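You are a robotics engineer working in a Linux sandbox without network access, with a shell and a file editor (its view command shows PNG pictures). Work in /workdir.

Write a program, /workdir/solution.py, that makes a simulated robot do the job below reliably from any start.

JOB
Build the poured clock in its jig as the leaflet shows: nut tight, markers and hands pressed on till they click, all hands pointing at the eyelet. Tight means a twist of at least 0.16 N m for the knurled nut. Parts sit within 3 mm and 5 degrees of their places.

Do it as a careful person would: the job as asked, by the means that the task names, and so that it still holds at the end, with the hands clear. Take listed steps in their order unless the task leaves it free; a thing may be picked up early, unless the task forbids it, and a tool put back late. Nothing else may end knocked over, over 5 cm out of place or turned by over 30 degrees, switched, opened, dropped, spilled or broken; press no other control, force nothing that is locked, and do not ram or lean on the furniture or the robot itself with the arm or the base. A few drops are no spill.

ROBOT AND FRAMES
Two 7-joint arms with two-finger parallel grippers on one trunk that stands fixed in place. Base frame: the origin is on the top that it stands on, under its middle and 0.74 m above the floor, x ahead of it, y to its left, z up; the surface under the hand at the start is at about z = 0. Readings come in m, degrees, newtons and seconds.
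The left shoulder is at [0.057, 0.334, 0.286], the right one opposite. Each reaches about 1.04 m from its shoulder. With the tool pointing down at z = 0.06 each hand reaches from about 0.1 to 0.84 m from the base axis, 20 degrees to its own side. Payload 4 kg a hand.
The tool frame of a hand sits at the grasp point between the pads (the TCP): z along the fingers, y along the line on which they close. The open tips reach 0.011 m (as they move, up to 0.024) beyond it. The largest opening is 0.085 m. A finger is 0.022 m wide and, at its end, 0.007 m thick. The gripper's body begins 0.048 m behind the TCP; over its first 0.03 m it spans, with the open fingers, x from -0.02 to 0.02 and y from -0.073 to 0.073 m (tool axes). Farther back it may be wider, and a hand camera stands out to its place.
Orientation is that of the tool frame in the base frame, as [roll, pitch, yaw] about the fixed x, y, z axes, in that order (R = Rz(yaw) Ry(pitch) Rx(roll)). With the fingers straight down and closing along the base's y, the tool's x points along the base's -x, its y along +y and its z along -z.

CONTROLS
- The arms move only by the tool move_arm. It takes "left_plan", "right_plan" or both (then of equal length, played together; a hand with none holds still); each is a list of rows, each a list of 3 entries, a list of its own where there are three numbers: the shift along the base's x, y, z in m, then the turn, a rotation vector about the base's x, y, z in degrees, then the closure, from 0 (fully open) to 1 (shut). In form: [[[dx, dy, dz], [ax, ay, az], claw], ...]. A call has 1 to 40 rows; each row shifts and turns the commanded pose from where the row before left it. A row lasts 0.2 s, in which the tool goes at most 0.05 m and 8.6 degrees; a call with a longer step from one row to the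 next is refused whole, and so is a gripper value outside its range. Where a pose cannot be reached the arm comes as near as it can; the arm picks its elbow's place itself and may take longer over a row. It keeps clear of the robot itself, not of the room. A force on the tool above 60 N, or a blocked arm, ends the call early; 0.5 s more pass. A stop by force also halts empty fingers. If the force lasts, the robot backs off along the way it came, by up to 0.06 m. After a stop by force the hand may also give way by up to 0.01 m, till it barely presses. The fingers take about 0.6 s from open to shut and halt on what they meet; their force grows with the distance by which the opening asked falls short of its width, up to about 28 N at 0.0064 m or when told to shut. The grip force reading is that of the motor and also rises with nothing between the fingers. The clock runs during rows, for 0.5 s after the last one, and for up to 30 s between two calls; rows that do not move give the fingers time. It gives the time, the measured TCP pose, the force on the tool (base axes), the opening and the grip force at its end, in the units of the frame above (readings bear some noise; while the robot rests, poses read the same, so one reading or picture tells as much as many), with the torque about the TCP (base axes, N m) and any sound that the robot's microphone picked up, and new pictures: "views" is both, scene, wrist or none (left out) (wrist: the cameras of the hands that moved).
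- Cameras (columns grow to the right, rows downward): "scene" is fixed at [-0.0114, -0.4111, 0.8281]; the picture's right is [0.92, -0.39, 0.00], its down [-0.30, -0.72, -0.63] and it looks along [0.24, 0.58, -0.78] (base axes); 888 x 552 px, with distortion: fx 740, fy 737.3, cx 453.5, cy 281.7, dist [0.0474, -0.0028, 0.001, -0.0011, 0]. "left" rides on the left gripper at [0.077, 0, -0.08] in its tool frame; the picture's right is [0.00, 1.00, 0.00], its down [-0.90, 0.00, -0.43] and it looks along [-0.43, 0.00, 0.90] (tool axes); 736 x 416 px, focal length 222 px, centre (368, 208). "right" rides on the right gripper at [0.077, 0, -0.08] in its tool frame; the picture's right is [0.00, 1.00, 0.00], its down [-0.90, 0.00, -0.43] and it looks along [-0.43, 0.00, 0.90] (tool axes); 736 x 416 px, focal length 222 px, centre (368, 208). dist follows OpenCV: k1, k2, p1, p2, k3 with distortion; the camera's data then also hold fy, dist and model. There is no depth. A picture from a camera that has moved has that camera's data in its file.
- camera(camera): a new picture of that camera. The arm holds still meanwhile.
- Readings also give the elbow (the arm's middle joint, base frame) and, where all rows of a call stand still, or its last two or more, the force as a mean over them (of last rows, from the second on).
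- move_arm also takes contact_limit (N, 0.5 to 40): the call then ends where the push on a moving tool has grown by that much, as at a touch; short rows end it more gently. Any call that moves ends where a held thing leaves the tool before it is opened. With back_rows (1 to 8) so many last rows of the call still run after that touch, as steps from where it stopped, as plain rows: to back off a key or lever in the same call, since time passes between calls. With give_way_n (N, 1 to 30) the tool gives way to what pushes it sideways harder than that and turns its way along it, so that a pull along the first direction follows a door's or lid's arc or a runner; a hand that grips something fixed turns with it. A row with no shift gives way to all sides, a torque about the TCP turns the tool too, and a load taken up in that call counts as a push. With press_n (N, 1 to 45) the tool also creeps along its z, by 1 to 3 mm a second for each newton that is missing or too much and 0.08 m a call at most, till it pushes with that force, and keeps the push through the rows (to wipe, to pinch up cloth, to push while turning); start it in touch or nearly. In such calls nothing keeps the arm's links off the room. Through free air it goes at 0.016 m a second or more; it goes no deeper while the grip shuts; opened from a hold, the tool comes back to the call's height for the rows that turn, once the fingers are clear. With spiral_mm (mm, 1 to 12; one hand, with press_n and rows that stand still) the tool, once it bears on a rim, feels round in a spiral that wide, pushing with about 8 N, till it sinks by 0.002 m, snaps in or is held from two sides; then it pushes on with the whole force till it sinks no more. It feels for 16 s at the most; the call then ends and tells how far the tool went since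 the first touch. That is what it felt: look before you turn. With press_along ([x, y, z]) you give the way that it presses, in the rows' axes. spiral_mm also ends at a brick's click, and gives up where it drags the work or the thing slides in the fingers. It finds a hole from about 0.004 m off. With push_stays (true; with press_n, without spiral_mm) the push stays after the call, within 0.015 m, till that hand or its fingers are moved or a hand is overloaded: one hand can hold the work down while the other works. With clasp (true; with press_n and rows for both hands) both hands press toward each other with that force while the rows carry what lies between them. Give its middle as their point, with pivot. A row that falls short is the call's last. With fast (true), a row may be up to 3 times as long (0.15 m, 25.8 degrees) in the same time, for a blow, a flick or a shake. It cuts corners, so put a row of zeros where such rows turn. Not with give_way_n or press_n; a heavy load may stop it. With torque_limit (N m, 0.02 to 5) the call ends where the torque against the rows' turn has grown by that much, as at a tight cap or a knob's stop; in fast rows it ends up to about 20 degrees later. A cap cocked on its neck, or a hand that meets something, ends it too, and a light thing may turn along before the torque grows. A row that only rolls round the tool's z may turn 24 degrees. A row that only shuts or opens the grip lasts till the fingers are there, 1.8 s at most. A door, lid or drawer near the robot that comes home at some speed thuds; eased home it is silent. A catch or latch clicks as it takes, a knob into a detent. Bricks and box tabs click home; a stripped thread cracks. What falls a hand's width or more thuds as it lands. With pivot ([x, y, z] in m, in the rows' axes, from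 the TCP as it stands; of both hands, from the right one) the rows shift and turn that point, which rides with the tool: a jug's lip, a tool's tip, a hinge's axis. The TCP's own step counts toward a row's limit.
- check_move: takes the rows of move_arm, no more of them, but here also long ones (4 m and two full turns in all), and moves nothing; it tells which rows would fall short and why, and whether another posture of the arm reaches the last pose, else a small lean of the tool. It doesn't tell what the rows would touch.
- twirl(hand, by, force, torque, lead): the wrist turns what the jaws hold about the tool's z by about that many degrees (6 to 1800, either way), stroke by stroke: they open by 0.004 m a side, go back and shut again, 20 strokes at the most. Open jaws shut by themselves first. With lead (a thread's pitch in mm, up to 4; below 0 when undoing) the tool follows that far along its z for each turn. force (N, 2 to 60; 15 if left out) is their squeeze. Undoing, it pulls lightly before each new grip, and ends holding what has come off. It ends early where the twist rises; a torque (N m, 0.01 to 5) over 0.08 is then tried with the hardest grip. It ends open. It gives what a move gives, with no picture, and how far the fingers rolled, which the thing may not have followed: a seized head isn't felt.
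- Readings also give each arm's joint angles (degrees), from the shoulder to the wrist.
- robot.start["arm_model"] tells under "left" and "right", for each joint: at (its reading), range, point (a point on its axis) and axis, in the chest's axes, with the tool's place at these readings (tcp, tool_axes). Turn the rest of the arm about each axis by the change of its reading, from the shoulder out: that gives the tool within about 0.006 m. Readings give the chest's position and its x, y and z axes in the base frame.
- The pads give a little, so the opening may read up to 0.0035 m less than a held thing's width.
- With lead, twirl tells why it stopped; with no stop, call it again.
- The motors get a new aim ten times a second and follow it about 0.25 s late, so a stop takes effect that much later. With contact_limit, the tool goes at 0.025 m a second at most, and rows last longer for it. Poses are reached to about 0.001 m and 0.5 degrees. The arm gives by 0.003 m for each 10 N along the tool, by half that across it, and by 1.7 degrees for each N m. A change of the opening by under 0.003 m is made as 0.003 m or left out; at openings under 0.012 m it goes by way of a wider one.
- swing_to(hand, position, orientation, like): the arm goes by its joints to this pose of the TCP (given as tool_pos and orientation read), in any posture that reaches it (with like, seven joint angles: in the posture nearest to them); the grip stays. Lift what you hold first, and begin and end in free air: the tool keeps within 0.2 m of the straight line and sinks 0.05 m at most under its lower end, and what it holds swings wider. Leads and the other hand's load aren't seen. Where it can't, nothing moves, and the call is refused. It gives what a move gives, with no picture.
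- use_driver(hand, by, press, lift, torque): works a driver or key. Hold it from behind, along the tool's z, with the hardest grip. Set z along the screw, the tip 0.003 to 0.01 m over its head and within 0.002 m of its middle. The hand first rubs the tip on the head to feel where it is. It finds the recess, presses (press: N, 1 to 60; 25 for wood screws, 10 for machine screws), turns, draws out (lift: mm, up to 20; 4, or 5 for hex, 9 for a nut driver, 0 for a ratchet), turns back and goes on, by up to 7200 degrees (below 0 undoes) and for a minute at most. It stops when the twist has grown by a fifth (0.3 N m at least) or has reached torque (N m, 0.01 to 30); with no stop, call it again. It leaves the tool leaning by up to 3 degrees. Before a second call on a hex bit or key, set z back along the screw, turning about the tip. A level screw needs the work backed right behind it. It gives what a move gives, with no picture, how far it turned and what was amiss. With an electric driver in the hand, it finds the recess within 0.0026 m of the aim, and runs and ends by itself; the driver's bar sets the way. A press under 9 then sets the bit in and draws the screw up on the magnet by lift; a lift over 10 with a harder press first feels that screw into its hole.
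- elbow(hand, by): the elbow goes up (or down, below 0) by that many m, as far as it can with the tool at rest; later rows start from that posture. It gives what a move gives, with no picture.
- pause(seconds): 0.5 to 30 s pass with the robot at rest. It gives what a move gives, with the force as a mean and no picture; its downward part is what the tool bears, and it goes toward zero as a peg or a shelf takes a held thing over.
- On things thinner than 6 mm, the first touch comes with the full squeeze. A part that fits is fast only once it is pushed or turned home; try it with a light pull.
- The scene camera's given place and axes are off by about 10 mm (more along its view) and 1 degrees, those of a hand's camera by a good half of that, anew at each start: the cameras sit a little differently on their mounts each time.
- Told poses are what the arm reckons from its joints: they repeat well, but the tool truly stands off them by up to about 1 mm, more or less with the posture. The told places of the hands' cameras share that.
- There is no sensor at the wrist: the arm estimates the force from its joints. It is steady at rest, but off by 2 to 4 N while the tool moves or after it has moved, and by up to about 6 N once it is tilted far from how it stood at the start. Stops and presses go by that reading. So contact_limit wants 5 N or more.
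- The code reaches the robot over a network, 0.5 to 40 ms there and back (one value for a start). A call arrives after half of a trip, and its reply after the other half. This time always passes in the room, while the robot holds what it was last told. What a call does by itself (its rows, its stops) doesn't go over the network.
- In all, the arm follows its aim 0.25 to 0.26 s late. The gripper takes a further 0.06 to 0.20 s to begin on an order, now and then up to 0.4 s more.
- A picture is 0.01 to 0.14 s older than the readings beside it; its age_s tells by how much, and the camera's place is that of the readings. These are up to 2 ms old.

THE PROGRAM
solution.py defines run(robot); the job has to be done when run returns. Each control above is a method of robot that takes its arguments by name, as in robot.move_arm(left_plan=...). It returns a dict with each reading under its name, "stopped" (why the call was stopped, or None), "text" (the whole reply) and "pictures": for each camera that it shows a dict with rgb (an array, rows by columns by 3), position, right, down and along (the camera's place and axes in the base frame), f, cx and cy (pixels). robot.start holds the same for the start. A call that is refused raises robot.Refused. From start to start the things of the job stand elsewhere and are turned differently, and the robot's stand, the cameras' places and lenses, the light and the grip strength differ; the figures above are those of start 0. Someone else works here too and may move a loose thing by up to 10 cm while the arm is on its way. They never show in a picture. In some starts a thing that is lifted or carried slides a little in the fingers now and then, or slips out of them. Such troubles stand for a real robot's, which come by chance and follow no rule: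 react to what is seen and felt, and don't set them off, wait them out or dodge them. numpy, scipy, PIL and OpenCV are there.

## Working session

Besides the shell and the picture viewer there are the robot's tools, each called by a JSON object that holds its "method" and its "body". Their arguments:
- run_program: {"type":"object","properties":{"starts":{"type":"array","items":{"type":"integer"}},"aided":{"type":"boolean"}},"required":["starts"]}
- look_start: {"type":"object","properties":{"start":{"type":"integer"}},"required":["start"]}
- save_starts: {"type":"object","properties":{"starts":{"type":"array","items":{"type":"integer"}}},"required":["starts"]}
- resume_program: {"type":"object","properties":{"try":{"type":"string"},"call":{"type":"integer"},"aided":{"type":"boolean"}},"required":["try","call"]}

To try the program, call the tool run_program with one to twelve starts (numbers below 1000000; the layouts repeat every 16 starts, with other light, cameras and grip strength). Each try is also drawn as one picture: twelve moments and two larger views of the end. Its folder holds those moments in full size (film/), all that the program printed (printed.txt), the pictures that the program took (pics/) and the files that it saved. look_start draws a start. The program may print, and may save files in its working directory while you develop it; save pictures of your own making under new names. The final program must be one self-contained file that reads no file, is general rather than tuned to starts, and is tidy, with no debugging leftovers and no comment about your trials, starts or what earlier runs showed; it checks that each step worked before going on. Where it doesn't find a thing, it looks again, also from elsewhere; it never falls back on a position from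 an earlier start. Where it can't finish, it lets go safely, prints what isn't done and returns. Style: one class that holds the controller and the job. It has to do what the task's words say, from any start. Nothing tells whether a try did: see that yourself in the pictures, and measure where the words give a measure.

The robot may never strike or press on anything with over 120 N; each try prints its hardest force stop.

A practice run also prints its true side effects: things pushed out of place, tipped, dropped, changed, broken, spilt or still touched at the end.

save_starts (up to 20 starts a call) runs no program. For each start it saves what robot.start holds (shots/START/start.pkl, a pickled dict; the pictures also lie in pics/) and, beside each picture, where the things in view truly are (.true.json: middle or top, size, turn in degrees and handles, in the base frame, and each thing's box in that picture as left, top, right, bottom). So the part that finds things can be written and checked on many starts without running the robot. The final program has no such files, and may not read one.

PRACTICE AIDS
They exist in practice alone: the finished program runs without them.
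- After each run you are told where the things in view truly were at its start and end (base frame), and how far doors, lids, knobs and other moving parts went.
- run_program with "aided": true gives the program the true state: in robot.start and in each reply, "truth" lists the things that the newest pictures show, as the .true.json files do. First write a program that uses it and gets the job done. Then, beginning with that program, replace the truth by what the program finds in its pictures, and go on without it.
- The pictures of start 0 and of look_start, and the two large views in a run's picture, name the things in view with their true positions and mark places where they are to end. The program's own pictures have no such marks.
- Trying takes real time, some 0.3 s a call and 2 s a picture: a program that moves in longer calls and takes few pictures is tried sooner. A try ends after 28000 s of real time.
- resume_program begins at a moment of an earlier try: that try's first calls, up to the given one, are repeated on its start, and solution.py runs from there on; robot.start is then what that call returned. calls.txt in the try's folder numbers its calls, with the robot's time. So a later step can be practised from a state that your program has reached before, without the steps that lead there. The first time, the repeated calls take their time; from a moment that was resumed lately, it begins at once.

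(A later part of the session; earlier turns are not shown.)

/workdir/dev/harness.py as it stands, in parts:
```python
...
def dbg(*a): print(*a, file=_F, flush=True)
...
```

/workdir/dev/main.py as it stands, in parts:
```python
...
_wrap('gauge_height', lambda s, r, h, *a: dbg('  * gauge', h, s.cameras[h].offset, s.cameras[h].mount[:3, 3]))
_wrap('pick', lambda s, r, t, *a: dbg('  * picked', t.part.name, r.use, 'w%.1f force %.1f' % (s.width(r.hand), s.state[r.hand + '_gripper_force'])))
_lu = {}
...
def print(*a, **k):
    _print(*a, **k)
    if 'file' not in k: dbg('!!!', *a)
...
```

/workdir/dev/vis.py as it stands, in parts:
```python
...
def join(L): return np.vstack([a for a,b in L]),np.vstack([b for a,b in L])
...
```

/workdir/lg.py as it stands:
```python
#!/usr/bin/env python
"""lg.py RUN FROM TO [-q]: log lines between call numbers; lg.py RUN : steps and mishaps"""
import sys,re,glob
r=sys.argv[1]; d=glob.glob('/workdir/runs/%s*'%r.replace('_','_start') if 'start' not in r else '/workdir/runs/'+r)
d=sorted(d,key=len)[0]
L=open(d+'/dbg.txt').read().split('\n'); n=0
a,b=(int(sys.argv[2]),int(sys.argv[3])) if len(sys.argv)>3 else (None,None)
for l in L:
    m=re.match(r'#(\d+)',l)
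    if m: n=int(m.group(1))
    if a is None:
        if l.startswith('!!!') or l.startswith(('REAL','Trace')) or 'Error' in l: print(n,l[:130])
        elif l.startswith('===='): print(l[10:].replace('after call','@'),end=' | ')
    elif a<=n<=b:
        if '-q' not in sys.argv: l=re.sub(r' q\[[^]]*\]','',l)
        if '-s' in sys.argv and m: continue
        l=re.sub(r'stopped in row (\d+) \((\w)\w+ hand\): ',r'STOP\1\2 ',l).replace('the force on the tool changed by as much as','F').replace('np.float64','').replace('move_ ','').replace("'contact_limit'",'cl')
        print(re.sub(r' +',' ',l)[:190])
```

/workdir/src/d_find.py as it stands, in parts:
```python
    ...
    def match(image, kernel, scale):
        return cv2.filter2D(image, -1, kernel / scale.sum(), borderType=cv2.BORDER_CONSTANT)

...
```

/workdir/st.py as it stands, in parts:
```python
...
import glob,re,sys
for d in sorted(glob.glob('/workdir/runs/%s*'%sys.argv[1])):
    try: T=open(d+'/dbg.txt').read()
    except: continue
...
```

{"method": "run_program", "body": {"starts": [36,37,38,39,40,41,43,44,45,46], "aided": true}}

```text
start 36: the program ran to its end; ended at 396 s after 234 calls; force stops 0; side effects: none; picture: runs/035_start36/film.png
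truly, at the start (base frame, m): clock movement middle [0.362, 0.389, 0.027], turned -57.0 degrees; poured clock face middle [0.33, 0.231, 0.048], turned -84.0 degrees; rubber washer middle [0.475, -0.075, 0.018], turned -94.0 degrees; steel washer middle [0.471, -0.127, 0.017], turned -94.0 degrees; large hour marker middle [0.149, 0.032, 0.008], turned 49.0 degrees; small hour marker middle [0.323, -0.168, 0.016], turned -91.0 degrees; large hour marker middle [0.285, -0.205, 0.016], turned -10.0 degrees; small hour marker middle [0.325, -0.092, 0.016], turned -91.0 degrees; large hour marker middle [0.135, -0.098, 0.008], turned 171.0 degrees; small hour marker middle [0.323, -0.206, 0.016], turned -91.0 degrees; small hour marker middle [0.283, -0.042, 0.008], turned -109.0 degrees; large hour marker middle [0.324, -0.13, 0.016], turned -91.0 degrees; small hour marker middle [0.182, -0.054, 0.008], turned 60.0 degrees; small hour marker middle [0.182, -0.165, 0.008], turned -128.0 degrees; knurled nut middle [0.468, -0.179, 0.02], turned -94.0 degrees; hour hand middle [0.463, 0.103, 0.017], turned -92.0 degrees
truly, at the end (base frame, m): clock movement middle [0.315, 0.05, 0.055], turned 0.0 degrees; poured clock face middle [0.332, 0.229, 0.048], turned -84.0 degrees; rubber washer middle [0.475, -0.075, 0.018], turned -94.0 degrees; steel washer middle [0.471, -0.127, 0.017], turned -94.0 degrees; large hour marker middle [0.149, 0.032, 0.008], turned 49.0 degrees; small hour marker middle [0.088, 0.009, 0.008], turned -97.0 degrees; small hour marker middle [0.323, -0.168, 0.016], turned -91.0 degrees; large hour marker middle [0.285, -0.205, 0.016], turned -10.0 degrees; small hour marker middle [0.325, -0.092, 0.016], turned -91.0 degrees; small hour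 marker middle [0.085, -0.049, 0.008], turned 19.0 degrees; large hour marker middle [0.135, -0.098, 0.008], turned 171.0 degrees; small hour marker middle [0.323, -0.206, 0.016], turned -91.0 degrees; small hour marker middle [0.399, -0.08, 0.008], turned -109.0 degrees; large hour marker middle [0.324, -0.13, 0.016], turned -91.0 degrees; small hour marker middle [0.182, -0.054, 0.008], turned 60.0 degrees; small hour marker middle [0.182, -0.165, 0.008], turned -128.0 degrees
Trying again: the movement left the fingers.
Trying again: the movement left the fingers.
Trying again: the movement left the fingers.
The clock is built.

start 37: the program ran to its end; ended at 508 s after 319 calls; force stops 0; side effects: none; picture: runs/035_start37/film.png
truly, at the start (base frame, m): clock movement middle [0.44, 0.138, 0.027], turned -103.0 degrees; poured clock face middle [0.197, 0.152, 0.048], turned -65.0 degrees; rubber washer middle [0.415, -0.185, 0.018], turned -75.0 degrees; steel washer middle [0.428, -0.235, 0.017], turned -75.0 degrees; large hour marker middle [0.242, -0.193, 0.016], turned -90.0 degrees; small hour marker middle [0.322, -0.143, 0.008], turned 12.0 degrees; small hour marker middle [0.318, -0.269, 0.016], turned -90.0 degrees; large hour marker middle [0.242, -0.307, 0.016], turned -90.0 degrees; small hour marker middle [0.275, -0.156, 0.008], turned 78.0 degrees; large hour marker middle [0.355, -0.163, 0.008], turned 116.0 degrees; small hour marker middle [0.384, -0.299, 0.006], turned -93.0 degrees; large hour marker middle [0.318, -0.231, 0.016], turned -90.0 degrees; small hour marker middle [0.242, -0.269, 0.016], turned -90.0 degrees; small hour marker middle [0.28, -0.307, 0.016], turned -90.0 degrees; knurled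 nut middle [0.441, -0.286, 0.02], turned -75.0 degrees; hour hand middle [0.451, -0.02, 0.017], turned -90.0 degrees
truly, at the end (base frame, m): clock movement middle [0.316, -0.049, 0.055], turned -90.0 degrees; poured clock face middle [0.196, 0.152, 0.048], turned -65.0 degrees; rubber washer middle [0.415, -0.185, 0.018], turned -75.0 degrees; steel washer middle [0.428, -0.235, 0.017], turned -75.0 degrees; large hour marker middle [0.242, -0.193, 0.016], turned -90.0 degrees; small hour marker middle [0.439, 0.06, 0.008], turned 12.0 degrees; small hour marker middle [0.318, -0.269, 0.016], turned -90.0 degrees; large hour marker middle [0.242, -0.307, 0.016], turned -90.0 degrees; small hour marker middle [0.275, -0.156, 0.008], turned 78.0 degrees; small hour marker middle [0.184, -0.037, 0.008], turned -37.0 degrees; large hour marker middle [0.355, -0.163, 0.008], turned 116.0 degrees; small hour marker middle [0.384, -0.299, 0.006], turned -93.0 degrees; small hour marker middle [0.127, -0.064, 0.008], turned -27.0 degrees; large hour marker middle [0.318, -0.231, 0.016], turned -90.0 degrees; small hour marker middle [0.242, -0.269, 0.016], turned -90.0 degrees; small hour marker middle [0.28, -0.307, 0.016], turned -90.0 degrees
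Trying again: the movement left the fingers.
Trying again: the movement left the fingers.
Trying again: the movement left the fingers.
Trying again: the movement does not go on.
The clock is built.

start 38: the program ran to its end; ended at 358 s after 217 calls; force stops 0; side effects: none; picture: runs/035_start38/film.png
truly, at the start (base frame, m): clock movement middle [0.486, 0.124, 0.027], turned 28.0 degrees; poured clock face middle [0.241, 0.031, 0.048], turned -54.0 degrees; rubber washer middle [0.39, -0.347, 0.018], turned -57.0 degrees; steel washer middle [0.418, -0.39, 0.017], turned -57.0 degrees; large hour marker middle [0.158, -0.258, 0.008], turned 138.0 degrees; small hour marker middle [0.195, -0.365, 0.008], turned -88.0 degrees; small hour marker middle [0.318, -0.419, 0.016], turned -90.0 degrees; large hour marker middle [0.149, -0.487, 0.008], turned 38.0 degrees; small hour marker middle [0.242, -0.293, 0.008], turned 129.0 degrees; small hour marker middle [0.132, -0.425, 0.008], turned 172.0 degrees; large hour marker middle [0.139, -0.337, 0.008], turned -48.0 degrees; small hour marker middle [0.318, -0.457, 0.016], turned -90.0 degrees; small hour marker middle [0.198, -0.277, 0.008], turned 117.0 degrees; large hour marker middle [0.318, -0.381, 0.016], turned -90.0 degrees; small hour marker middle [0.242, -0.419, 0.016], turned -90.0 degrees; small hour marker middle [0.28, -0.457, 0.016], turned -90.0 degrees
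truly, at the end (base frame, m): clock movement middle [0.315, -0.2, 0.055], turned 1.0 degrees; poured clock face middle [0.24, 0.03, 0.048], turned -54.0 degrees; rubber washer middle [0.39, -0.347, 0.018], turned -57.0 degrees; steel washer middle [0.418, -0.39, 0.017], turned -57.0 degrees; large hour marker middle [0.158, -0.258, 0.008], turned 138.0 degrees; small hour marker middle [0.195, -0.365, 0.008], turned -88.0 degrees; small hour marker middle [0.318, -0.419, 0.016], turned -90.0 degrees; large hour marker middle [0.149, -0.487, 0.008], turned 38.0 degrees; small hour marker middle [0.242, -0.293, 0.008], turned 129.0 degrees; small hour marker middle [0.132, -0.425, 0.008], turned 172.0 degrees; large hour marker middle [0.139, -0.337, 0.008], turned -48.0 degrees; small hour marker middle [0.318, -0.457, 0.016], turned -90.0 degrees; small hour marker middle [0.198, -0.277, 0.008], turned 117.0 degrees; large hour marker middle [0.318, -0.381, 0.016], turned -90.0 degrees; small hour marker middle [0.242, -0.419, 0.016], turned -90.0 degrees; small hour marker middle [0.28, -0.457, 0.016], turned -90.0 degrees
Trying again: the movement left the fingers.
Trying again: the movement left the fingers.
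Trying again: the movement left the fingers.
The clock is built.

start 39: the program ran to its end; ended at 1596 s after 1015 calls; force stops 0; side effects: none; picture: runs/035_start39/film.png
truly, at the start (base frame, m): clock movement middle [0.505, 0.306, 0.027], turned -66.0 degrees; poured clock face middle [0.245, 0.224, 0.048], turned -86.0 degrees; rubber washer middle [0.454, -0.163, 0.018], turned -88.0 degrees; steel washer middle [0.456, -0.215, 0.017], turned -88.0 degrees; large hour marker middle [0.211, -0.131, 0.008], turned -90.0 degrees; small hour marker middle [0.318, -0.219, 0.016], turned -90.0 degrees; large hour marker middle [0.242, -0.257, 0.016], turned -90.0 degrees; small hour marker middle [0.379, -0.093, 0.008], turned -173.0 degrees; small hour marker middle [0.242, -0.181, 0.016], turned -90.0 degrees; large hour marker middle [0.28, -0.219, 0.016], turned -90.0 degrees; small hour marker middle [0.318, -0.257, 0.016], turned -90.0 degrees; small hour marker middle [0.306, -0.095, 0.008], turned 7.0 degrees; large hour marker middle [0.35, -0.161, 0.008], turned 87.0 degrees; small hour marker middle [0.242, -0.219, 0.016], turned -90.0 degrees; knurled nut middle [0.458, -0.267, 0.02], turned -88.0 degrees; hour hand middle [0.46, 0.006, 0.017], turned -96.0 degrees
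truly, at the end (base frame, m): clock movement middle [0.312, 0.315, 0.016], turned -69.0 degrees; poured clock face middle [0.245, 0.224, 0.048], turned -86.0 degrees; rubber washer middle [0.454, -0.163, 0.018], turned -88.0 degrees; steel washer middle [0.456, -0.215, 0.017], turned -88.0 degrees; large hour marker middle [0.211, -0.131, 0.008], turned -90.0 degrees; small hour marker middle [0.164, -0.074, 0.008], turned -75.0 degrees; small hour marker middle [0.318, -0.219, 0.016], turned -90.0 degrees; large hour marker middle [0.242, -0.257, 0.016], turned -90.0 degrees; small hour marker middle [0.379, -0.093, 0.008], turned -173.0 degrees; small hour marker middle [0.242, -0.181, 0.016], turned -90.0 degrees; large hour marker middle [0.28, -0.219, 0.016], turned -90.0 degrees; small hour marker middle [0.318, -0.257, 0.016], turned -90.0 degrees; small hour marker middle [0.161, 0.0, 0.008], turned 8.0 degrees; large hour marker middle [0.35, -0.161, 0.008], turned 87.0 degrees; small hour marker middle [0.242, -0.219, 0.016], turned -90.0 degrees; small hour marker middle [0.104, -0.174, 0.008], turned -56.0 degrees
Trying again: the movement left the fingers.
Trying again: the movement left the fingers.
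Trying again: a movement was not found.
Trying again: the fingers did not get down beside the movement.
Trying again: the fingers missed the movement.
Trying again: a movement was not found.
Trying again: the fingers missed the movement.
Gave up: the fingers missed the movement. Not done: movement.

start 40: the program ran to its end; ended at 307 s after 188 calls; force stops 0; side effects: none; picture: runs/035_start40/film.png
truly, at the start (base frame, m): clock movement middle [0.489, 0.139, 0.027], turned 41.0 degrees; poured clock face middle [0.301, 0.261, 0.048], turned -119.0 degrees; rubber washer middle [0.443, -0.119, 0.018], turned -70.0 degrees; steel washer middle [0.461, -0.168, 0.017], turned -70.0 degrees; large hour marker middle [0.074, -0.09, 0.008], turned 80.0 degrees; small hour marker middle [0.12, -0.071, 0.008], turned -82.0 degrees; small hour marker middle [0.323, -0.203, 0.016], turned -87.0 degrees; large hour marker middle [0.156, -0.332, 0.008], turned 148.0 degrees; small hour marker middle [0.32, -0.127, 0.016], turned -87.0 degrees; small hour marker middle [0.282, -0.166, 0.016], turned -93.0 degrees; large hour marker middle [0.106, -0.169, 0.008], turned 142.0 degrees; small hour marker middle [0.375, -0.265, 0.008], turned -64.0 degrees; small hour marker middle [0.17, -0.074, 0.008], turned 70.0 degrees; large hour marker middle [0.368, -0.162, 0.008], turned 146.0 degrees; small hour marker middle [0.243, -0.305, 0.007], turned 156.0 degrees; small hour marker middle [0.064, -0.145, 0.008], turned -167.0 degrees
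truly, at the end (base frame, m): clock movement middle [0.315, 0.001, 0.055], turned 90.0 degrees; poured clock face middle [0.301, 0.261, 0.048], turned -119.0 degrees; rubber washer middle [0.443, -0.119, 0.018], turned -70.0 degrees; steel washer middle [0.461, -0.168, 0.017], turned -70.0 degrees; large hour marker middle [0.074, -0.09, 0.008], turned 80.0 degrees; small hour marker middle [0.12, -0.071, 0.008], turned -82.0 degrees; small hour marker middle [0.323, -0.203, 0.016], turned -87.0 degrees; large hour marker middle [0.156, -0.332, 0.008], turned 148.0 degrees; small hour marker middle [0.32, -0.127, 0.016], turned -87.0 degrees; small hour marker middle [0.282, -0.166, 0.016], turned -93.0 degrees; large hour marker middle [0.106, -0.169, 0.008], turned 142.0 degrees; small hour marker middle [0.375, -0.265, 0.008], turned -64.0 degrees; small hour marker middle [0.17, -0.074, 0.008], turned 70.0 degrees; large hour marker middle [0.368, -0.162, 0.008], turned 146.0 degrees; small hour marker middle [0.243, -0.305, 0.007], turned 156.0 degrees; small hour marker middle [0.064, -0.145, 0.008], turned -167.0 degrees
Trying again: the movement left the fingers.
Trying again: the movement left the fingers.
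Trying again: the movement left the fingers.
The clock is built.

start 41: the program ran to its end; ended at 415 s after 256 calls; force stops 0; side effects: none; picture: runs/035_start41/film.png
truly, at the start (base frame, m): clock movement middle [0.444, 0.201, 0.027], turned -91.0 degrees; poured clock face middle [0.256, 0.246, 0.048], turned -121.0 degrees; rubber washer middle [0.428, -0.135, 0.018], turned -72.0 degrees; steel washer middle [0.444, -0.185, 0.017], turned -72.0 degrees; small hour marker middle [0.318, -0.219, 0.016], turned -90.0 degrees; large hour marker middle [0.249, -0.306, 0.008], turned -113.0 degrees; small hour marker middle [0.263, -0.103, 0.008], turned 162.0 degrees; small hour marker middle [0.201, -0.142, 0.008], turned 5.0 degrees; large hour marker middle [0.147, -0.189, 0.008], turned -40.0 degrees; small hour marker middle [0.318, -0.257, 0.016], turned -90.0 degrees; small hour marker middle [0.17, -0.112, 0.008], turned 74.0 degrees; large hour marker middle [0.318, -0.181, 0.016], turned -90.0 degrees; small hour marker middle [0.242, -0.219, 0.016], turned -90.0 degrees; small hour marker middle [0.31, -0.289, 0.008], turned 26.0 degrees; knurled nut middle [0.46, -0.234, 0.02], turned -72.0 degrees; hour hand middle [0.459, 0.079, 0.017], turned -86.0 degrees
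truly, at the end (base frame, m): clock movement middle [0.315, 0.0, 0.055], turned 180.0 degrees; poured clock face middle [0.256, 0.246, 0.048], turned -121.0 degrees; rubber washer middle [0.428, -0.135, 0.018], turned -72.0 degrees; steel washer middle [0.444, -0.185, 0.017], turned -72.0 degrees; large hour marker middle [0.092, -0.026, 0.008], turned -101.0 degrees; small hour marker middle [0.127, -0.063, 0.008], turned -80.0 degrees; small hour marker middle [0.318, -0.219, 0.016], turned -90.0 degrees; large hour marker middle [0.249, -0.306, 0.008], turned -113.0 degrees; small hour marker middle [0.263, -0.103, 0.008], turned 162.0 degrees; small hour marker middle [0.201, -0.142, 0.008], turned 5.0 degrees; large hour marker middle [0.147, -0.189, 0.008], turned -40.0 degrees; small hour marker middle [0.318, -0.257, 0.016], turned -90.0 degrees; small hour marker middle [0.17, -0.112, 0.008], turned 74.0 degrees; large hour marker middle [0.318, -0.181, 0.016], turned -90.0 degrees; small hour marker middle [0.242, -0.219, 0.016], turned -90.0 degrees; small hour marker middle [0.31, -0.289, 0.008], turned 26.0 degrees
Trying again: the movement left the fingers.
Trying again: the fingers missed the movement.
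Trying again: the movement left the fingers.
Trying again: the movement left the fingers.
The clock is built.

start 43: the program ran to its end; ended at 435 s after 260 calls; force stops 0; side effects: none; picture: runs/035_start43/film.png
truly, at the start (base frame, m): clock movement middle [0.442, 0.11, 0.027], turned -14.0 degrees; poured clock face middle [0.219, 0.14, 0.048], turned -67.0 degrees; rubber washer middle [0.412, -0.183, 0.018], turned -78.0 degrees; steel washer middle [0.423, -0.233, 0.017], turned -78.0 degrees; small hour marker middle [0.178, -0.147, 0.008], turned -83.0 degrees; small hour marker middle [0.318, -0.269, 0.016], turned -90.0 degrees; large hour marker middle [0.137, -0.177, 0.008], turned 65.0 degrees; small hour marker middle [0.354, -0.163, 0.008], turned -128.0 degrees; small hour marker middle [0.26, -0.143, 0.008], turned 40.0 degrees; large hour marker middle [0.127, -0.256, 0.008], turned -7.0 degrees; small hour marker middle [0.318, -0.307, 0.016], turned -90.0 degrees; small hour marker middle [0.175, -0.113, 0.008], turned 144.0 degrees; large hour marker middle [0.318, -0.231, 0.016], turned -90.0 degrees; small hour marker middle [0.175, -0.243, 0.006], turned -115.0 degrees; small hour marker middle [0.28, -0.307, 0.016], turned -90.0 degrees; knurled nut middle [0.434, -0.284, 0.02], turned -78.0 degrees
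truly, at the end (base frame, m): clock movement middle [0.315, -0.05, 0.055], turned 0.0 degrees; poured clock face middle [0.219, 0.14, 0.048], turned -67.0 degrees; rubber washer middle [0.412, -0.183, 0.018], turned -78.0 degrees; steel washer middle [0.423, -0.233, 0.017], turned -78.0 degrees; large hour marker middle [0.106, -0.035, 0.008], turned 104.0 degrees; small hour marker middle [0.178, -0.147, 0.008], turned -83.0 degrees; small hour marker middle [0.318, -0.269, 0.016], turned -90.0 degrees; large hour marker middle [0.137, -0.177, 0.008], turned 65.0 degrees; small hour marker middle [0.354, -0.163, 0.008], turned -128.0 degrees; small hour marker middle [0.161, 0.001, 0.008], turned 40.0 degrees; large hour marker middle [0.127, -0.256, 0.008], turned -7.0 degrees; small hour marker middle [0.318, -0.307, 0.016], turned -90.0 degrees; small hour marker middle [0.175, -0.113, 0.008], turned 144.0 degrees; large hour marker middle [0.318, -0.231, 0.016], turned -90.0 degrees; small hour marker middle [0.175, -0.243, 0.006], turned -115.0 degrees; small hour marker middle [0.28, -0.307, 0.016], turned -90.0 degrees
Trying again: the movement left the fingers.
Trying again: the movement left the fingers.
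Trying again: the movement left the fingers.
The clock is built.

start 44: the program ran to its end; ended at 374 s after 225 calls; force stops 0; side effects: none; picture: runs/035_start44/film.png
truly, at the start (base frame, m): clock movement middle [0.467, 0.155, 0.027], turned -153.0 degrees; poured clock face middle [0.308, 0.14, 0.048], turned -79.0 degrees; rubber washer middle [0.444, -0.17, 0.018], turned -73.0 degrees; steel washer middle [0.459, -0.22, 0.017], turned -73.0 degrees; small hour marker middle [0.199, -0.069, 0.008], turned 142.0 degrees; small hour marker middle [0.359, -0.313, 0.008], turned -165.0 degrees; large hour marker middle [0.165, -0.227, 0.008], turned -119.0 degrees; small hour marker middle [0.318, -0.193, 0.016], turned -90.0 degrees; small hour marker middle [0.329, -0.139, 0.008], turned -60.0 degrees; small hour marker middle [0.318, -0.307, 0.016], turned -90.0 degrees; large hour marker middle [0.384, -0.166, 0.008], turned 117.0 degrees; small hour marker middle [0.242, -0.269, 0.016], turned -90.0 degrees; small hour marker middle [0.28, -0.307, 0.016], turned -90.0 degrees; knurled nut middle [0.474, -0.27, 0.02], turned -73.0 degrees; hour hand middle [0.467, -0.004, 0.017], turned -90.0 degrees; minute hand middle [0.476, -0.05, 0.017], turned -90.0 degrees
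truly, at the end (base frame, m): clock movement middle [0.315, -0.049, 0.055], turned 180.0 degrees; poured clock face middle [0.308, 0.14, 0.048], turned -79.0 degrees; rubber washer middle [0.444, -0.17, 0.018], turned -73.0 degrees; steel washer middle [0.459, -0.22, 0.017], turned -73.0 degrees; large hour marker middle [0.154, -0.02, 0.008], turned 17.0 degrees; small hour marker middle [0.199, -0.069, 0.008], turned 142.0 degrees; small hour marker middle [0.359, -0.313, 0.008], turned -165.0 degrees; large hour marker middle [0.165, -0.227, 0.008], turned -119.0 degrees; small hour marker middle [0.318, -0.193, 0.016], turned -90.0 degrees; small hour marker middle [0.381, -0.221, 0.008], turned -59.0 degrees; large hour marker middle [0.136, -0.189, 0.008], turned 141.0 degrees; small hour marker middle [0.318, -0.307, 0.016], turned -90.0 degrees; small hour marker middle [0.154, -0.075, 0.008], turned -147.0 degrees; large hour marker middle [0.384, -0.166, 0.008], turned 117.0 degrees; small hour marker middle [0.242, -0.269, 0.016], turned -90.0 degrees; small hour marker middle [0.28, -0.307, 0.016], turned -90.0 degrees
Trying again: the movement left the fingers.
Trying again: the movement left the fingers.
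Trying again: the movement left the fingers.
Trying again: the fingers missed the movement.
Trying again: the fingers missed the movement.
The clock is built.

start 45: the program ran to its end; ended at 419 s after 240 calls; force stops 0; side effects: none; picture: runs/035_start45/film.png
truly, at the start (base frame, m): clock movement middle [0.453, 0.295, 0.027], turned -176.0 degrees; poured clock face middle [0.26, 0.214, 0.048], turned -67.0 degrees; rubber washer middle [0.447, -0.131, 0.018], turned -91.0 degrees; steel washer middle [0.446, -0.183, 0.017], turned -91.0 degrees; large hour marker middle [0.164, -0.114, 0.008], turned -29.0 degrees; small hour marker middle [0.188, -0.014, 0.008], turned -39.0 degrees; small hour marker middle [0.328, -0.237, 0.016], turned -89.0 degrees; large hour marker middle [0.253, -0.277, 0.016], turned -89.0 degrees; small hour marker middle [0.327, -0.161, 0.016], turned -89.0 degrees; small hour marker middle [0.135, -0.171, 0.008], turned -82.0 degrees; large hour marker middle [0.29, -0.238, 0.016], turned -89.0 degrees; small hour marker middle [0.329, -0.275, 0.016], turned -89.0 degrees; small hour marker middle [0.204, -0.126, 0.008], turned -22.0 degrees; large hour marker middle [0.328, -0.199, 0.016], turned -89.0 degrees; small hour marker middle [0.252, -0.239, 0.016], turned -89.0 degrees; small hour marker middle [0.133, -0.256, 0.008], turned 31.0 degrees
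truly, at the end (base frame, m): clock movement middle [0.315, 0.0, 0.055], turned -180.0 degrees; poured clock face middle [0.26, 0.214, 0.048], turned -67.0 degrees; rubber washer middle [0.447, -0.131, 0.018], turned -91.0 degrees; steel washer middle [0.446, -0.183, 0.017], turned -91.0 degrees; large hour marker middle [0.164, -0.114, 0.008], turned -29.0 degrees; small hour marker middle [0.188, -0.014, 0.008], turned -39.0 degrees; small hour marker middle [0.328, -0.237, 0.016], turned -89.0 degrees; large hour marker middle [0.253, -0.277, 0.016], turned -89.0 degrees; small hour marker middle [0.327, -0.161, 0.016], turned -89.0 degrees; small hour marker middle [0.135, -0.171, 0.008], turned -82.0 degrees; large hour marker middle [0.29, -0.238, 0.016], turned -89.0 degrees; small hour marker middle [0.329, -0.275, 0.016], turned -89.0 degrees; small hour marker middle [0.204, -0.126, 0.008], turned -22.0 degrees; large hour marker middle [0.328, -0.199, 0.016], turned -89.0 degrees; small hour marker middle [0.252, -0.239, 0.016], turned -89.0 degrees; small hour marker middle [0.133, -0.256, 0.008], turned 31.0 degrees
Trying again: the movement left the fingers.
Trying again: the movement left the fingers.
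Trying again: the fingers missed the movement.
Trying again: the movement left the fingers.
The clock is built.

start 46: the program ran to its end; ended at 1038 s after 702 calls; force stops 0; side effects: none; picture: runs/035_start46/film.png
truly, at the start (base frame, m): clock movement middle [0.358, 0.21, 0.027], turned 17.0 degrees; poured clock face middle [0.185, 0.143, 0.048], turned -115.0 degrees; rubber washer middle [0.433, -0.2, 0.018], turned -91.0 degrees; steel washer middle [0.432, -0.252, 0.017], turned -91.0 degrees; large hour marker middle [0.13, -0.081, 0.008], turned 81.0 degrees; small hour marker middle [0.142, -0.114, 0.008], turned 143.0 degrees; small hour marker middle [0.268, -0.269, 0.016], turned -90.0 degrees; large hour marker middle [0.192, -0.307, 0.016], turned -90.0 degrees; small hour marker middle [0.2, -0.157, 0.008], turned 42.0 degrees; small hour marker middle [0.149, -0.293, 0.008], turned -95.0 degrees; large hour marker middle [0.352, -0.181, 0.008], turned -91.0 degrees; small hour marker middle [0.268, -0.307, 0.016], turned -90.0 degrees; small hour marker middle [0.273, -0.151, 0.008], turned 106.0 degrees; large hour marker middle [0.268, -0.231, 0.016], turned -90.0 degrees; small hour marker middle [0.192, -0.269, 0.016], turned -90.0 degrees; small hour marker middle [0.334, -0.301, 0.008], turned 54.0 degrees
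truly, at the end (base frame, m): clock movement middle [0.383, 0.017, 0.034], turned 144.0 degrees; poured clock face middle [0.185, 0.143, 0.048], turned -115.0 degrees; rubber washer middle [0.433, -0.2, 0.018], turned -91.0 degrees; steel washer middle [0.432, -0.252, 0.017], turned -91.0 degrees; large hour marker middle [0.13, -0.081, 0.008], turned 81.0 degrees; small hour marker middle [0.142, -0.114, 0.008], turned 143.0 degrees; small hour marker middle [0.268, -0.269, 0.016], turned -90.0 degrees; large hour marker middle [0.192, -0.307, 0.016], turned -90.0 degrees; small hour marker middle [0.2, -0.157, 0.008], turned 42.0 degrees; small hour marker middle [0.149, -0.293, 0.008], turned -95.0 degrees; large hour marker middle [0.352, -0.181, 0.008], turned -91.0 degrees; small hour marker middle [0.268, -0.307, 0.016], turned -90.0 degrees; small hour marker middle [0.4, 0.068, 0.008], turned 93.0 degrees; large hour marker middle [0.268, -0.231, 0.016], turned -90.0 degrees; small hour marker middle [0.192, -0.269, 0.016], turned -90.0 degrees; small hour marker middle [0.334, -0.301, 0.008], turned 54.0 degrees
Trying again: the movement left the fingers.
Trying again: a movement was not found.
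Trying again: a movement was not found.
Trying again: a movement was not found.
Trying again: a movement was not found.
Trying again: a movement was not found.
Trying again: the movement left the fingers.
Gave up: the movement left the fingers. Not done: movement.
```

```bash
cd /workdir; cat > dr.py <<'E'
#!/usr/bin/env python
"""dr.py RUN: drops, finds and mishaps"""
import glob,re,sys
for d in sorted(glob.glob('/workdir/runs/%s*'%sys.argv[1])):
    n=0; out=[]
    for l in open(d+'/dbg.txt'):
        m=re.match(r'#(\d+)',l)
        if m: n=int(m.group(1))
        l=re.sub(r' +',' ',l.strip()).replace('[ ','[').replace(' ]',']')
        l=re.sub(r'(\d\d)\.\d?(?=[ \]])',r'\1',l)
        if '* DROP' in l: out.append('\n %d DROP %s'%(n,l.split()[2]))
        elif '* seek' in l: out.append('%d '%n+re.sub(r'\* seek \D*?(?=\[)| yaw\S+','',l))
        elif l.startswith('!!!') and 'left the f' not in l: out.append('%d '%n+l[4:].replace('Trying again: ','').replace('the ','')[:26].upper())
        elif '* picked' in l and out: out.append(l.split()[-4])
    print(d.split('/')[-1],' | '.join(out)[:int(sys.argv[2]) if len(sys.argv)>2 else 900])
E
chmod +x dr.py; ./dr.py 035
```

```text
035_start36 
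 117 DROP jig | 133 [291 64 33] ax[0. -0. 1.] q0.56 TRUE [291 64 62] tilt0 | mount | 
 142 DROP high | 160 [184 261 29] ax[0.8 -0. -0.6] q0.49 TRUE [207 259 16] tilt125 | move | 188 [171 121 -0.] ax[-0. -0. 1.] q0.52 TRUE [171 121 27] tilt0 | mount | 
 197 DROP jig | 213 [249 46 44] ax[-0. 0. 1.] q0.54 TRUE [249 46 74] tilt0 | mount | 232 THE CLOCK IS BUILT.
035_start37 
 117 DROP jig | 133 [278 -108 45] ax[0. 0. 1.] q0.54 TRUE [278 -108 74] tilt0 | mount | 
 142 DROP high | 158 [333 185 29] ax[-0.3 -0.8 -0.6] q0.56 TRUE [326 165 16] tilt125 | move | 186 [479 128 28] ax[0.4 -0.7 -0.5] q0.52 TRUE [490 110 16] tilt125 | move | 214 [460 137 -0.] ax[0. 0. 1.] q0.63 TRUE [460 138 27] tilt0 | mount | 237 [462 139 -0.] ax[-0. 0. 1.] q0.58 TRUE [462 140 27] tilt0 | mount | 291 MOVEMENT DOES NOT GO ON. | mount | 317 THE CLOCK IS BUILT.
035_start38 
 104 DROP jig | 120 [314 -176 32] ax[0. 0. 1.] q0.55 TRUE [314 -176 62] tilt0 | mount | 
 129 DROP high | 145 [429 180 29] ax[0.8 -0.3 -0.6] q0.51 TRUE [449 173 16] tilt125 | move | 173 [422 180 -0.] ax[-0. 0. 1.] q0.61 TRUE [421 181 27] tilt0 | mount | 196 [402 -32 -0.] ax[-0. 0. 1.] q0.59 TRUE [402 -32 27] tilt0 | mount | 215 THE CLOCK IS BUILT.
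035_start39 
 118 DROP jig | 134 [292 -6.9 33] ax[0. -0. 1.] q0.61 TRUE [293 -6. 62] tilt0 | mount | 
 143 DROP high | 218 A MOVEMENT WAS NOT FOUND. | 304 [389 -568 39] ax[-0.9 0.2 -0.3] q0.34 TRUE [312 315 16] tilt125 | 393 [390 -564 41] ax[-0.8 -0.3 -0.5] q0.33 TRUE [312 315 16] tilt125 | 482 [388 -492 13] ax[-0. -0. -1.] q0.37 TRUE [312 315 16] tilt125 | 487 FINGERS DID NOT GET DOWN B | 575 [389 -564 42] ax[-0.8 -0.2 -0.5] q0.39 TRUE [312 315 16] tilt125 | 664 [388 -493 15] ax[-0.1 0. -1.] q0.33 TRUE [312 315 16] tilt125 | 671 FINGERS MISSED MOVEMENT. | 745 A MOVEMENT WAS NOT FOUND. | 819 [391 -564 40] ax[-0.8 -0.3 -0.5] q0.35 TRUE [312 315 16] tilt125 | 908 [390 -564 41] ax[-0.8 -0.2 -0.5] q0.37 TRUE [312 315 16] tilt125 | 916 FINGERS MISSED MOVEMENT. | 1005 [390 -564 41] ax[-0.8 -0.3 -0.5] q0.38 TRUE [312 315 16] tilt125 | 1012 GAVE UP: FINGERS MISSED MO
035_start40 
 104 DROP jig | 120 [289 -63 44] ax[0. -0. 1.] q0.61 TRUE [289 -63 74] tilt0 | mount | 
 129 DROP high | 145 [390 167 -0.] ax[0. -0. 1.] q0.53 TRUE [389 167 27] tilt0 | mount | 167 [400 166 -0.] ax[0. -0. 1.] q0.56 TRUE [400 166 27] tilt0 | mount | 186 THE CLOCK IS BUILT.
035_start41 
 105 DROP jig | 121 [356 -120 31] ax[-0.2 -0.7 -0.6] q0.41 TRUE [350 -143 16] tilt125 | move | 141 FINGERS MISSED MOVEMENT. | 157 [418 175 -0.] ax[0. -0. 1.] q0.56 TRUE [419 176 27] tilt0 | mount | 
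 166 DROP high | 182 [469 395 29] ax[0.6 0.6 -0.5] q0.58 TRUE [484 412 16] tilt125 | move | 210 [447 183 -0.] ax[-0. -0. 1.] q0.61 TRUE [447 183 27] tilt0 | mount | 
 219 DROP jig | 235 [210 108 0.] ax[0. -0. 1.] q0.59 TRUE [210 108 27] tilt0 | mount | 254 THE CLOCK IS BUILT.
035_start43 
 117 DROP jig | 133 [427 -13 9.6] ax[-0.4 -0.1 0.9] q0.65 TRUE [417 -15 37] tilt21 | move | mount | 
 155 DROP high | 171 [363 76 29] ax[-0.8 0.3 -0.6] q0.71 TRUE [343 86 16] tilt125 | move | 199 [441 90 -0.] ax[-0. 0. 1.] q0.71 TRUE [441 91 27] tilt0 | mount | 
 208 DROP jig | 224 [315 -12 32] ax[-0. 0.6 0.8] q0.61 TRUE [316 3. 56] tilt31 | move | mount | 258 THE CLOCK IS BUILT.
035_start44 
 117 DROP jig | 133 [314 -25 32] ax[0. 0. 1.] q0.66 TRUE [315 -26 62] tilt0 | mount | 
 142 DROP high | 158 [435 192 -0.] ax[-0. 0. 1.] q0.68 TRUE [436 192 27] tilt0 | mount | 
 167 DROP jig | 183 [335 -67 32] ax[0. -0. 1.] q0.65 TRUE [336 -67 62] tilt0 | 190 FINGERS MISSED MOVEMENT. | 198 FINGERS MISSED MOVEMENT. | mount | 223 THE CLOCK IS BUILT.
035_start45 
 105 DROP jig | 121 [288 -1.7 33] ax[0. 0. 1.] q0.59 TRUE [289 -2. 62] tilt0 | mount | 
 130 DROP high | 146 [478 191 29] ax[0.6 -0.6 -0.5] q0.53 TRUE [495 175 16] tilt125 | move | 166 FINGERS MISSED MOVEMENT. | 182 [420 195 -0.] ax[-0. 0. 1.] q0.63 TRUE [421 196 27] tilt0 | mount | 
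 194 DROP jig | 210 [314 -37 32] ax[0. -0.6 0.8] q0.53 TRUE [316 -52 56] tilt31 | move | mount | 238 THE CLOCK IS BUILT.
035_start46 
 121 DROP jig | 208 [464 30 23] ax[-0. -0.3 -1.] q0.35 TRUE [461 18 16] tilt125 | 284 A MOVEMENT WAS NOT FOUND. | 346 A MOVEMENT WAS NOT FOUND. | 408 A MOVEMENT WAS NOT FOUND. | 470 A MOVEMENT WAS NOT FOUND. | 532 A MOVEMENT WAS NOT FOUND. | 606 [464 41 31] ax[-0.1 -0.8 -0.6] q0.50 TRUE [461 18 16] tilt125 | move | 634 [393 135 -0.] ax[-0. 0. 1.] q0.69 TRUE [393 135 27] tilt0 | mount | 
 643 DROP high | 659 [342 64 29] ax[-0.6 -0.7 -0.3] q0.58 TRUE [325 45 22] tilt110 | move | 687 [381 141 -0.] ax[0. 0. 1.] q0.68 TRUE [381 141 27] tilt0 | mount | 
 696 DROP jig
```

```bash
cd /workdir && ./lg.py 035_40 146 156; echo; ./lg.py 035_38 176 184; echo; ./lg.py 035_37 216 224; echo;  ./lg.py 035_37 240 256; echo; ./lg.py 035_44 184 191
```

```text
#147 t248 l [389.2 168.1 88. ] [180 0 -67] w76.0 F[ 2.2 1. -0.2] 
 * over left mount [390.7 167.2 27.6] h-246 lean0 cost0.5
#148 cam l
 * confirm movement [390.7 167.2 -0. ] ax[ 0. -0. 1.] yaw23.5 q0.53 -> (array([-0.7, 1. , -0. ]), (0.54)) TRUE [389. 167. 27.] tilt0 yaw23.0
#149 t250 l [389.6 169.4 49.3] [180 0 -66] w76.0 F[1.2 1.3 0.6] {cl: 10} 
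#150 t252 l [389.6 170.2 27.2] [180 0 -66] w76.0 F[0.8 0.9 0.5] {cl: 6} 
#151 t253 l [389.4 169.7 27.7] [-180 0 -66] w56.0 F[ 1.9 0.8 -1.3] 
#152 t254 l [390.1 169.5 42.7] [-180 0 -66] w56.0 F[ 0.1 0.6 -0.8] 
 * picked movement mount w56.0 force 24.6
#154 t256 l [385.2 115.3 85.6] [-180 0 -65] w0.0 F[ 2.7 1.9 -0.6] ['STOP6l the held thing left the tool; the commanded pose is now the measured one']
!!! Trying again: the movement left the fingers.
#155 t257 l [385. 115.5 136. ] [-180 0 -65] w0.0 F[ 0.9 0.1 -2.8] 

#176 cam l
 * confirm movement [422.4 180.5 -0. ] ax[-0. 0. 1.] yaw31.9 q0.61 -> (array([-0.3, 0.5, -0. ]), (0.58)) TRUE [421. 181. 27.] tilt0 yaw32.0
#177 t301 l [422.2 181.7 49.6] [ 180 0 -148] w76.3 F[ 1.5 -2.4 1.8] {cl: 10} 
#178 t303 l [422.9 181.4 28.2] [ 180 0 -148] w76.3 F[ 1.5 -2.4 2.4] {cl: 6} 
#179 t304 l [422.8 181.4 28.3] [ 180 0 -148] w56.2 F[ 1.4 -2.3 2.4] 
#180 t306 l [423.1 182.1 43. ] [ 180 0 -148] w56.2 F[ 1.8 -2.4 -1.3] 
 * picked movement mount w56.2 force 39.0
#182 t309 l [405.4 -69.9 86.2] [ 180 0 -150] w2.9 F[1. 0.5 0.7] ['STOP16l the held thing left the tool; the commanded pose is now the measured one']
!!! Trying again: the movement left the fingers.
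#183 t310 l [405.4 -70. 86.2] [ 180 0 -150] w10.8 F[0.8 0.1 0.5] 
#184 t311 l [406.4 -69.5 136.8] [ 180 0 -150] w10.8 F[ 1. -1.3 -0.9] 

#216 t384 l [458.1 138.6 87.6] [180 0 29] w76.0 F[ 0.6 -0.9 0.5] 
 * over left mount [460.6 137.3 27.6] h-151 lean0 cost0.2
#217 cam l
 * confirm movement [460.6 137.3 -0. ] ax[0. 0. 1.] yaw29.1 q0.63 -> (array([-0.4, 0. , -0. ]), (0.46)) TRUE [460. 138. 27.] tilt0 yaw-61.0
#218 t386 l [458.4 137.9 49.2] [180 0 29] w76.0 F[ 1.6 0.7 -0.1] {cl: 10} 
#219 t388 l [458.5 137.8 27.1] [180 0 29] w76.0 F[ 1.2 -0.8 0. ] {cl: 6} 
#220 t390 l [458.5 137.9 27.3] [180 0 29] w56.2 F[ 1. -0.9 0.1] 
#221 t391 l [458.2 138. 42.9] [180 0 29] w56.2 F[0.1 0.9 0.1] 
 * picked movement mount w56.2 force 0.1
#223 t391 l [458.2 137.9 42.5] [180 0 29] w9.7 F[1.1 0.5 1.1] ['STOP1l the held thing left the tool; the commanded pose is now the measured one']
!!! Trying again: the movement left the fingers.
#224 t392 l [458.2 137.9 42.5] [180 0 29] w17.2 F[1.1 0.3 0.7] 

#240 cam l
 * confirm movement [462.5 139.6 -0. ] ax[-0. 0. 1.] yaw35.2 q0.58 -> (array([-0.7, -0.2, -0. ]), (0.44)) TRUE [462. 140. 27.] tilt0 yaw-55.0
#241 t422 l [460.2 140.6 49.5] [180 0 35] w76.4 F[0.1 0.9 0.3] {cl: 10} 
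#242 t424 l [459.7 140.3 27.5] [180 0 35] w76.4 F[-0.1 0.7 0.7] {cl: 6} 
#243 t425 l [459.8 140.3 27.6] [180 0 35] w56.2 F[-0.2 0.8 0.6] 
#244 t426 l [460.1 140.6 42.8] [180 0 35] w56.2 F[ 1.2 1.2 -1.1] 
 * picked movement mount w56.2 force 37.6
#246 t430 l [313.8 -48.6 97.2] [180 0 0] w56.2 F[ 0.9 1.6 -0.9] 
 * over left [315.4 -49.1 55.6] h-180 lean0 cost0.1
#247 cam l
 * held movement d [ 1.8 -0. 0. ] dyaw 0.0 q0.27 at [317.6 -49.2 77.7] TRUE [316. -48. 93.] tilt1 yaw-90.0
 * lineup shift [-2. -0.7] meas-aim [ 0.3 -0.1 -0.2]
#248 t432 l [312. -49.1 65.9] [180 0 0] w56.2 F[ 1.7 -0.6 2.2] 
#249 t433 l [312.3 -49. 60.2] [180 -1 0] w56.2 F[ 2.9 -0.5 1.6] {cl: 6.0} ['STOP5l F was asked; the commanded pose now li']
 * short 4.7 () False
#250 t434 l [312.5 -48.9 60.6] [180 0 0] w56.2 F[ 3.3 -1.1 -0.9] 
#251 t434 l [312.9 -49.2 60.9] [180 1 0] w56.2 F[ 4.1 -0.6 -0.9] 
#252 t436 l [312.7 -49.2 60.7] [180 0 0] w56.2 F[ 3.1 -0.2 1.5] {cl: 6.0} ['STOP4l F was asked; the commanded pose now li']
 * short 5.2 () False
#253 t436 l [312.8 -49. 61.6] [180 0 0] w56.2 F[ 5.6 -1.7 -2. ] 
#254 t437 l [312.8 -49. 61.7] [180 0 0] w56.2 F[ 5.8 -1.6 -1.7] 
#255 t438 l [312.8 -49.3 60.6] [180 0 0] w56.2 F[ 3.6 -0.2 1.2] {cl: 6.0} ['STOP3l F was asked; the commanded pose now li']
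 * short 5.1 () False
#256 t439 l [312.8 -49.2 60.8] [180 0 0] w56.2 F[ 7.1 -2.2 -2. ] 

#185 t318 l [335.6 -68.6 119.1] [180 0 -66] w76.5 F[1.6 0.8 2.1] 
 * over left mount [335.8 -67.1 60.1] h-246 lean0 cost6.4
#186 cam l
 * confirm movement [335.8 -67.1 32.5] ax[ 0. -0. 1.] yaw114.0 q0.65 -> (array([-0.2, 1.1, 0. ]), (0.64)) TRUE [336. -67. 62.] tilt0 yaw-156.0
#187 t321 l [336. -67. 81.9] [180 0 -66] w76.5 F[1.3 0.9 0.9] {cl: 10} 
#188 t322 l [335.8 -67. 59.7] [180 0 -66] w76.5 F[1.9 2. 0. ] {cl: 6} 
#189 t328 l [341.1 -64.7 62.2] [-180 0 -66] w60.9 F[6.6 4.7 5.2] 
#190 t329 l [341.2 -64.6 62.2] [-180 0 -66] w76.5 F[1.1 1.1 0.2] 
!!! Trying again: the fingers missed the movement.
#191 t331 l [335.7 -67.2 110.6] [-180 0 -66] w76.5 F[ 0.7 0.6 -0.4] 
```

```bash
cd /workdir && cat > dev/t_held.py <<'E'
import glob,re,sys,collections,numpy as np
np.set_printoptions(precision=1,suppress=True,linewidth=200)
R=collections.defaultdict(list)
for d in sorted(sum((glob.glob('/workdir/runs/%s*'%p) for p in sys.argv[1:]),[])):
    L=[l for l in open(d+'/dbg.txt') if l.startswith(('  *','!!!'))]
    for i,l in enumerate(L):
        m=re.match(r'  \* held (.*) d \[(.*?)\] dyaw (\S+) q(\S+) at',l)
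        if m:
            k=0; j=i+2
            while j<len(L) and '* short' in L[j]: k+=1; j+=1
            R[m.group(1)].append((float(m.group(2).split()[0]),float(m.group(4)),k,d[-11:]))
for n,v in R.items():
    a=np.array([x[:3] for x in v])
    print(n,len(v),'d sd %.2f mean %.2f  q med %.2f'%(a[:,0].std(),a[:,0].mean(),np.median(a[:,1])),'| retried:',' '.join('%s:d%.1f,q%.2f,n%d'%(x[3].replace('_start','_'),x[0],x[1],x[2]) for x in v if x[2]>1), '| big ok:',' '.join('%.1f/%.2f'%x[:2] for x in v if x[2]==1 and abs(x[0])>1.3))
E
python dev/t_held.py 029 031 035
```

```text
movement 26 d sd 1.09 mean -0.12  q med 0.39 | retried: 029_36:d1.8,q0.31,n15 029_43:d0.6,q0.50,n3 031_42:d0.6,q0.40,n4 031_45:d-0.3,q0.32,n4 031_48:d-2.0,q0.39,n2 031_51:d-1.4,q0.26,n2 035_36:d-1.5,q0.29,n2 035_37:d1.8,q0.27,n15 035_37:d-1.8,q0.37,n2 035_38:d1.0,q0.31,n2 035_40:d-0.5,q0.29,n2 035_41:d0.7,q0.48,n2 035_43:d-0.4,q0.39,n2 035_44:d-2.4,q0.39,n4 | big ok: 
rubber washer 16 d sd 1.02 mean -0.56  q med 0.44 | retried: 029_34:d0.0,q0.57,n2 029_35:d0.7,q0.46,n5 029_38:d-3.4,q0.30,n8 029_41:d0.7,q0.64,n5 031_39:d-0.3,q0.57,n2 031_42:d-1.3,q0.40,n4 031_44:d-1.2,q0.49,n2 031_45:d-0.3,q0.45,n3 031_46:d0.7,q0.40,n5 031_48:d-1.0,q0.43,n2 031_49:d-1.7,q0.42,n4 031_51:d-0.6,q0.33,n2 | big ok: 
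steel washer 15 d sd 0.42 mean 0.17  q med 0.65 | retried: 029_34:d0.1,q0.60,n2 029_37:d0.5,q0.52,n2 029_38:d-0.8,q0.65,n3 029_43:d0.4,q0.91,n3 031_39:d0.7,q0.50,n4 031_44:d0.5,q0.68,n2 031_45:d0.8,q0.49,n3 031_46:d0.3,q0.78,n4 | big ok: 
nut 15 d sd 0.74 mean -0.05  q med 0.52 | retried: 031_45:d0.5,q0.51,n2 031_48:d0.1,q0.48,n7 | big ok: -1.6/0.68 1.4/0.64
large marker 59 d sd 0.76 mean 0.05  q med 0.46 | retried: 029_34:d-0.4,q0.42,n3 029_41:d0.6,q0.38,n2 031_45:d-0.0,q0.42,n2 | big ok: -1.9/0.45 1.9/0.54 1.6/0.32 -1.9/0.38
small marker 113 d sd 0.98 mean 0.17  q med 0.20 | retried: 029_34:d0.1,q0.55,n5 029_34:d-0.5,q0.13,n4 029_34:d-1.1,q0.39,n3 029_34:d-0.4,q0.37,n2 029_38:d0.0,q0.09,n4 029_38:d-0.5,q0.00,n4 029_38:d-0.0,q0.00,n2 029_41:d0.0,q0.00,n2 031_39:d2.0,q0.01,n13 031_44:d-0.6,q0.42,n2 031_45:d7.0,q0.16,n15 031_46:d0.9,q0.00,n6 031_49:d-0.7,q0.48,n3 031_51:d0.4,q0.38,n3 | big ok: 1.6/0.13 1.9/0.42 1.5/0.10 2.3/0.74 2.3/0.42 1.5/0.35 1.6/0.29 -1.6/0.57
hour hand 15 d sd 0.47 mean 0.28  q med 0.55 | retried: 029_34:d-0.2,q0.59,n2 029_37:d0.4,q0.51,n6 029_38:d-0.1,q0.55,n3 029_43:d0.0,q0.73,n4 031_39:d0.4,q0.55,n3 031_42:d0.4,q0.59,n2 031_44:d0.0,q0.56,n6 031_45:d0.3,q0.53,n3 031_48:d0.4,q0.43,n6 031_49:d0.9,q0.59,n3 031_51:d1.4,q0.33,n15 031_51:d-0.2,q0.26,n6 | big ok: 
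minute hand 14 d sd 0.73 mean 0.20  q med 0.63 | retried: 029_34:d-0.1,q0.58,n5 029_38:d-0.5,q0.66,n2 029_40:d0.1,q0.69,n2 029_43:d-0.6,q0.82,n3 031_42:d-0.1,q0.60,n3 031_44:d-0.4,q0.71,n11 031_46:d-0.1,q0.65,n13 031_48:d1.6,q0.57,n15 031_49:d-0.7,q0.67,n4 | big ok: 1.5/0.40
second hand 15 d sd 0.64 mean 0.11  q med 0.57 | retried: 029_41:d1.0,q0.71,n2 031_42:d1.0,q0.57,n15 031_42:d-1.4,q0.30,n4 031_44:d0.5,q0.62,n4 031_45:d0.5,q0.50,n3 031_46:d-0.5,q0.58,n5 031_49:d-0.4,q0.54,n4 031_51:d-0.5,q0.39,n6 | big ok: 
```

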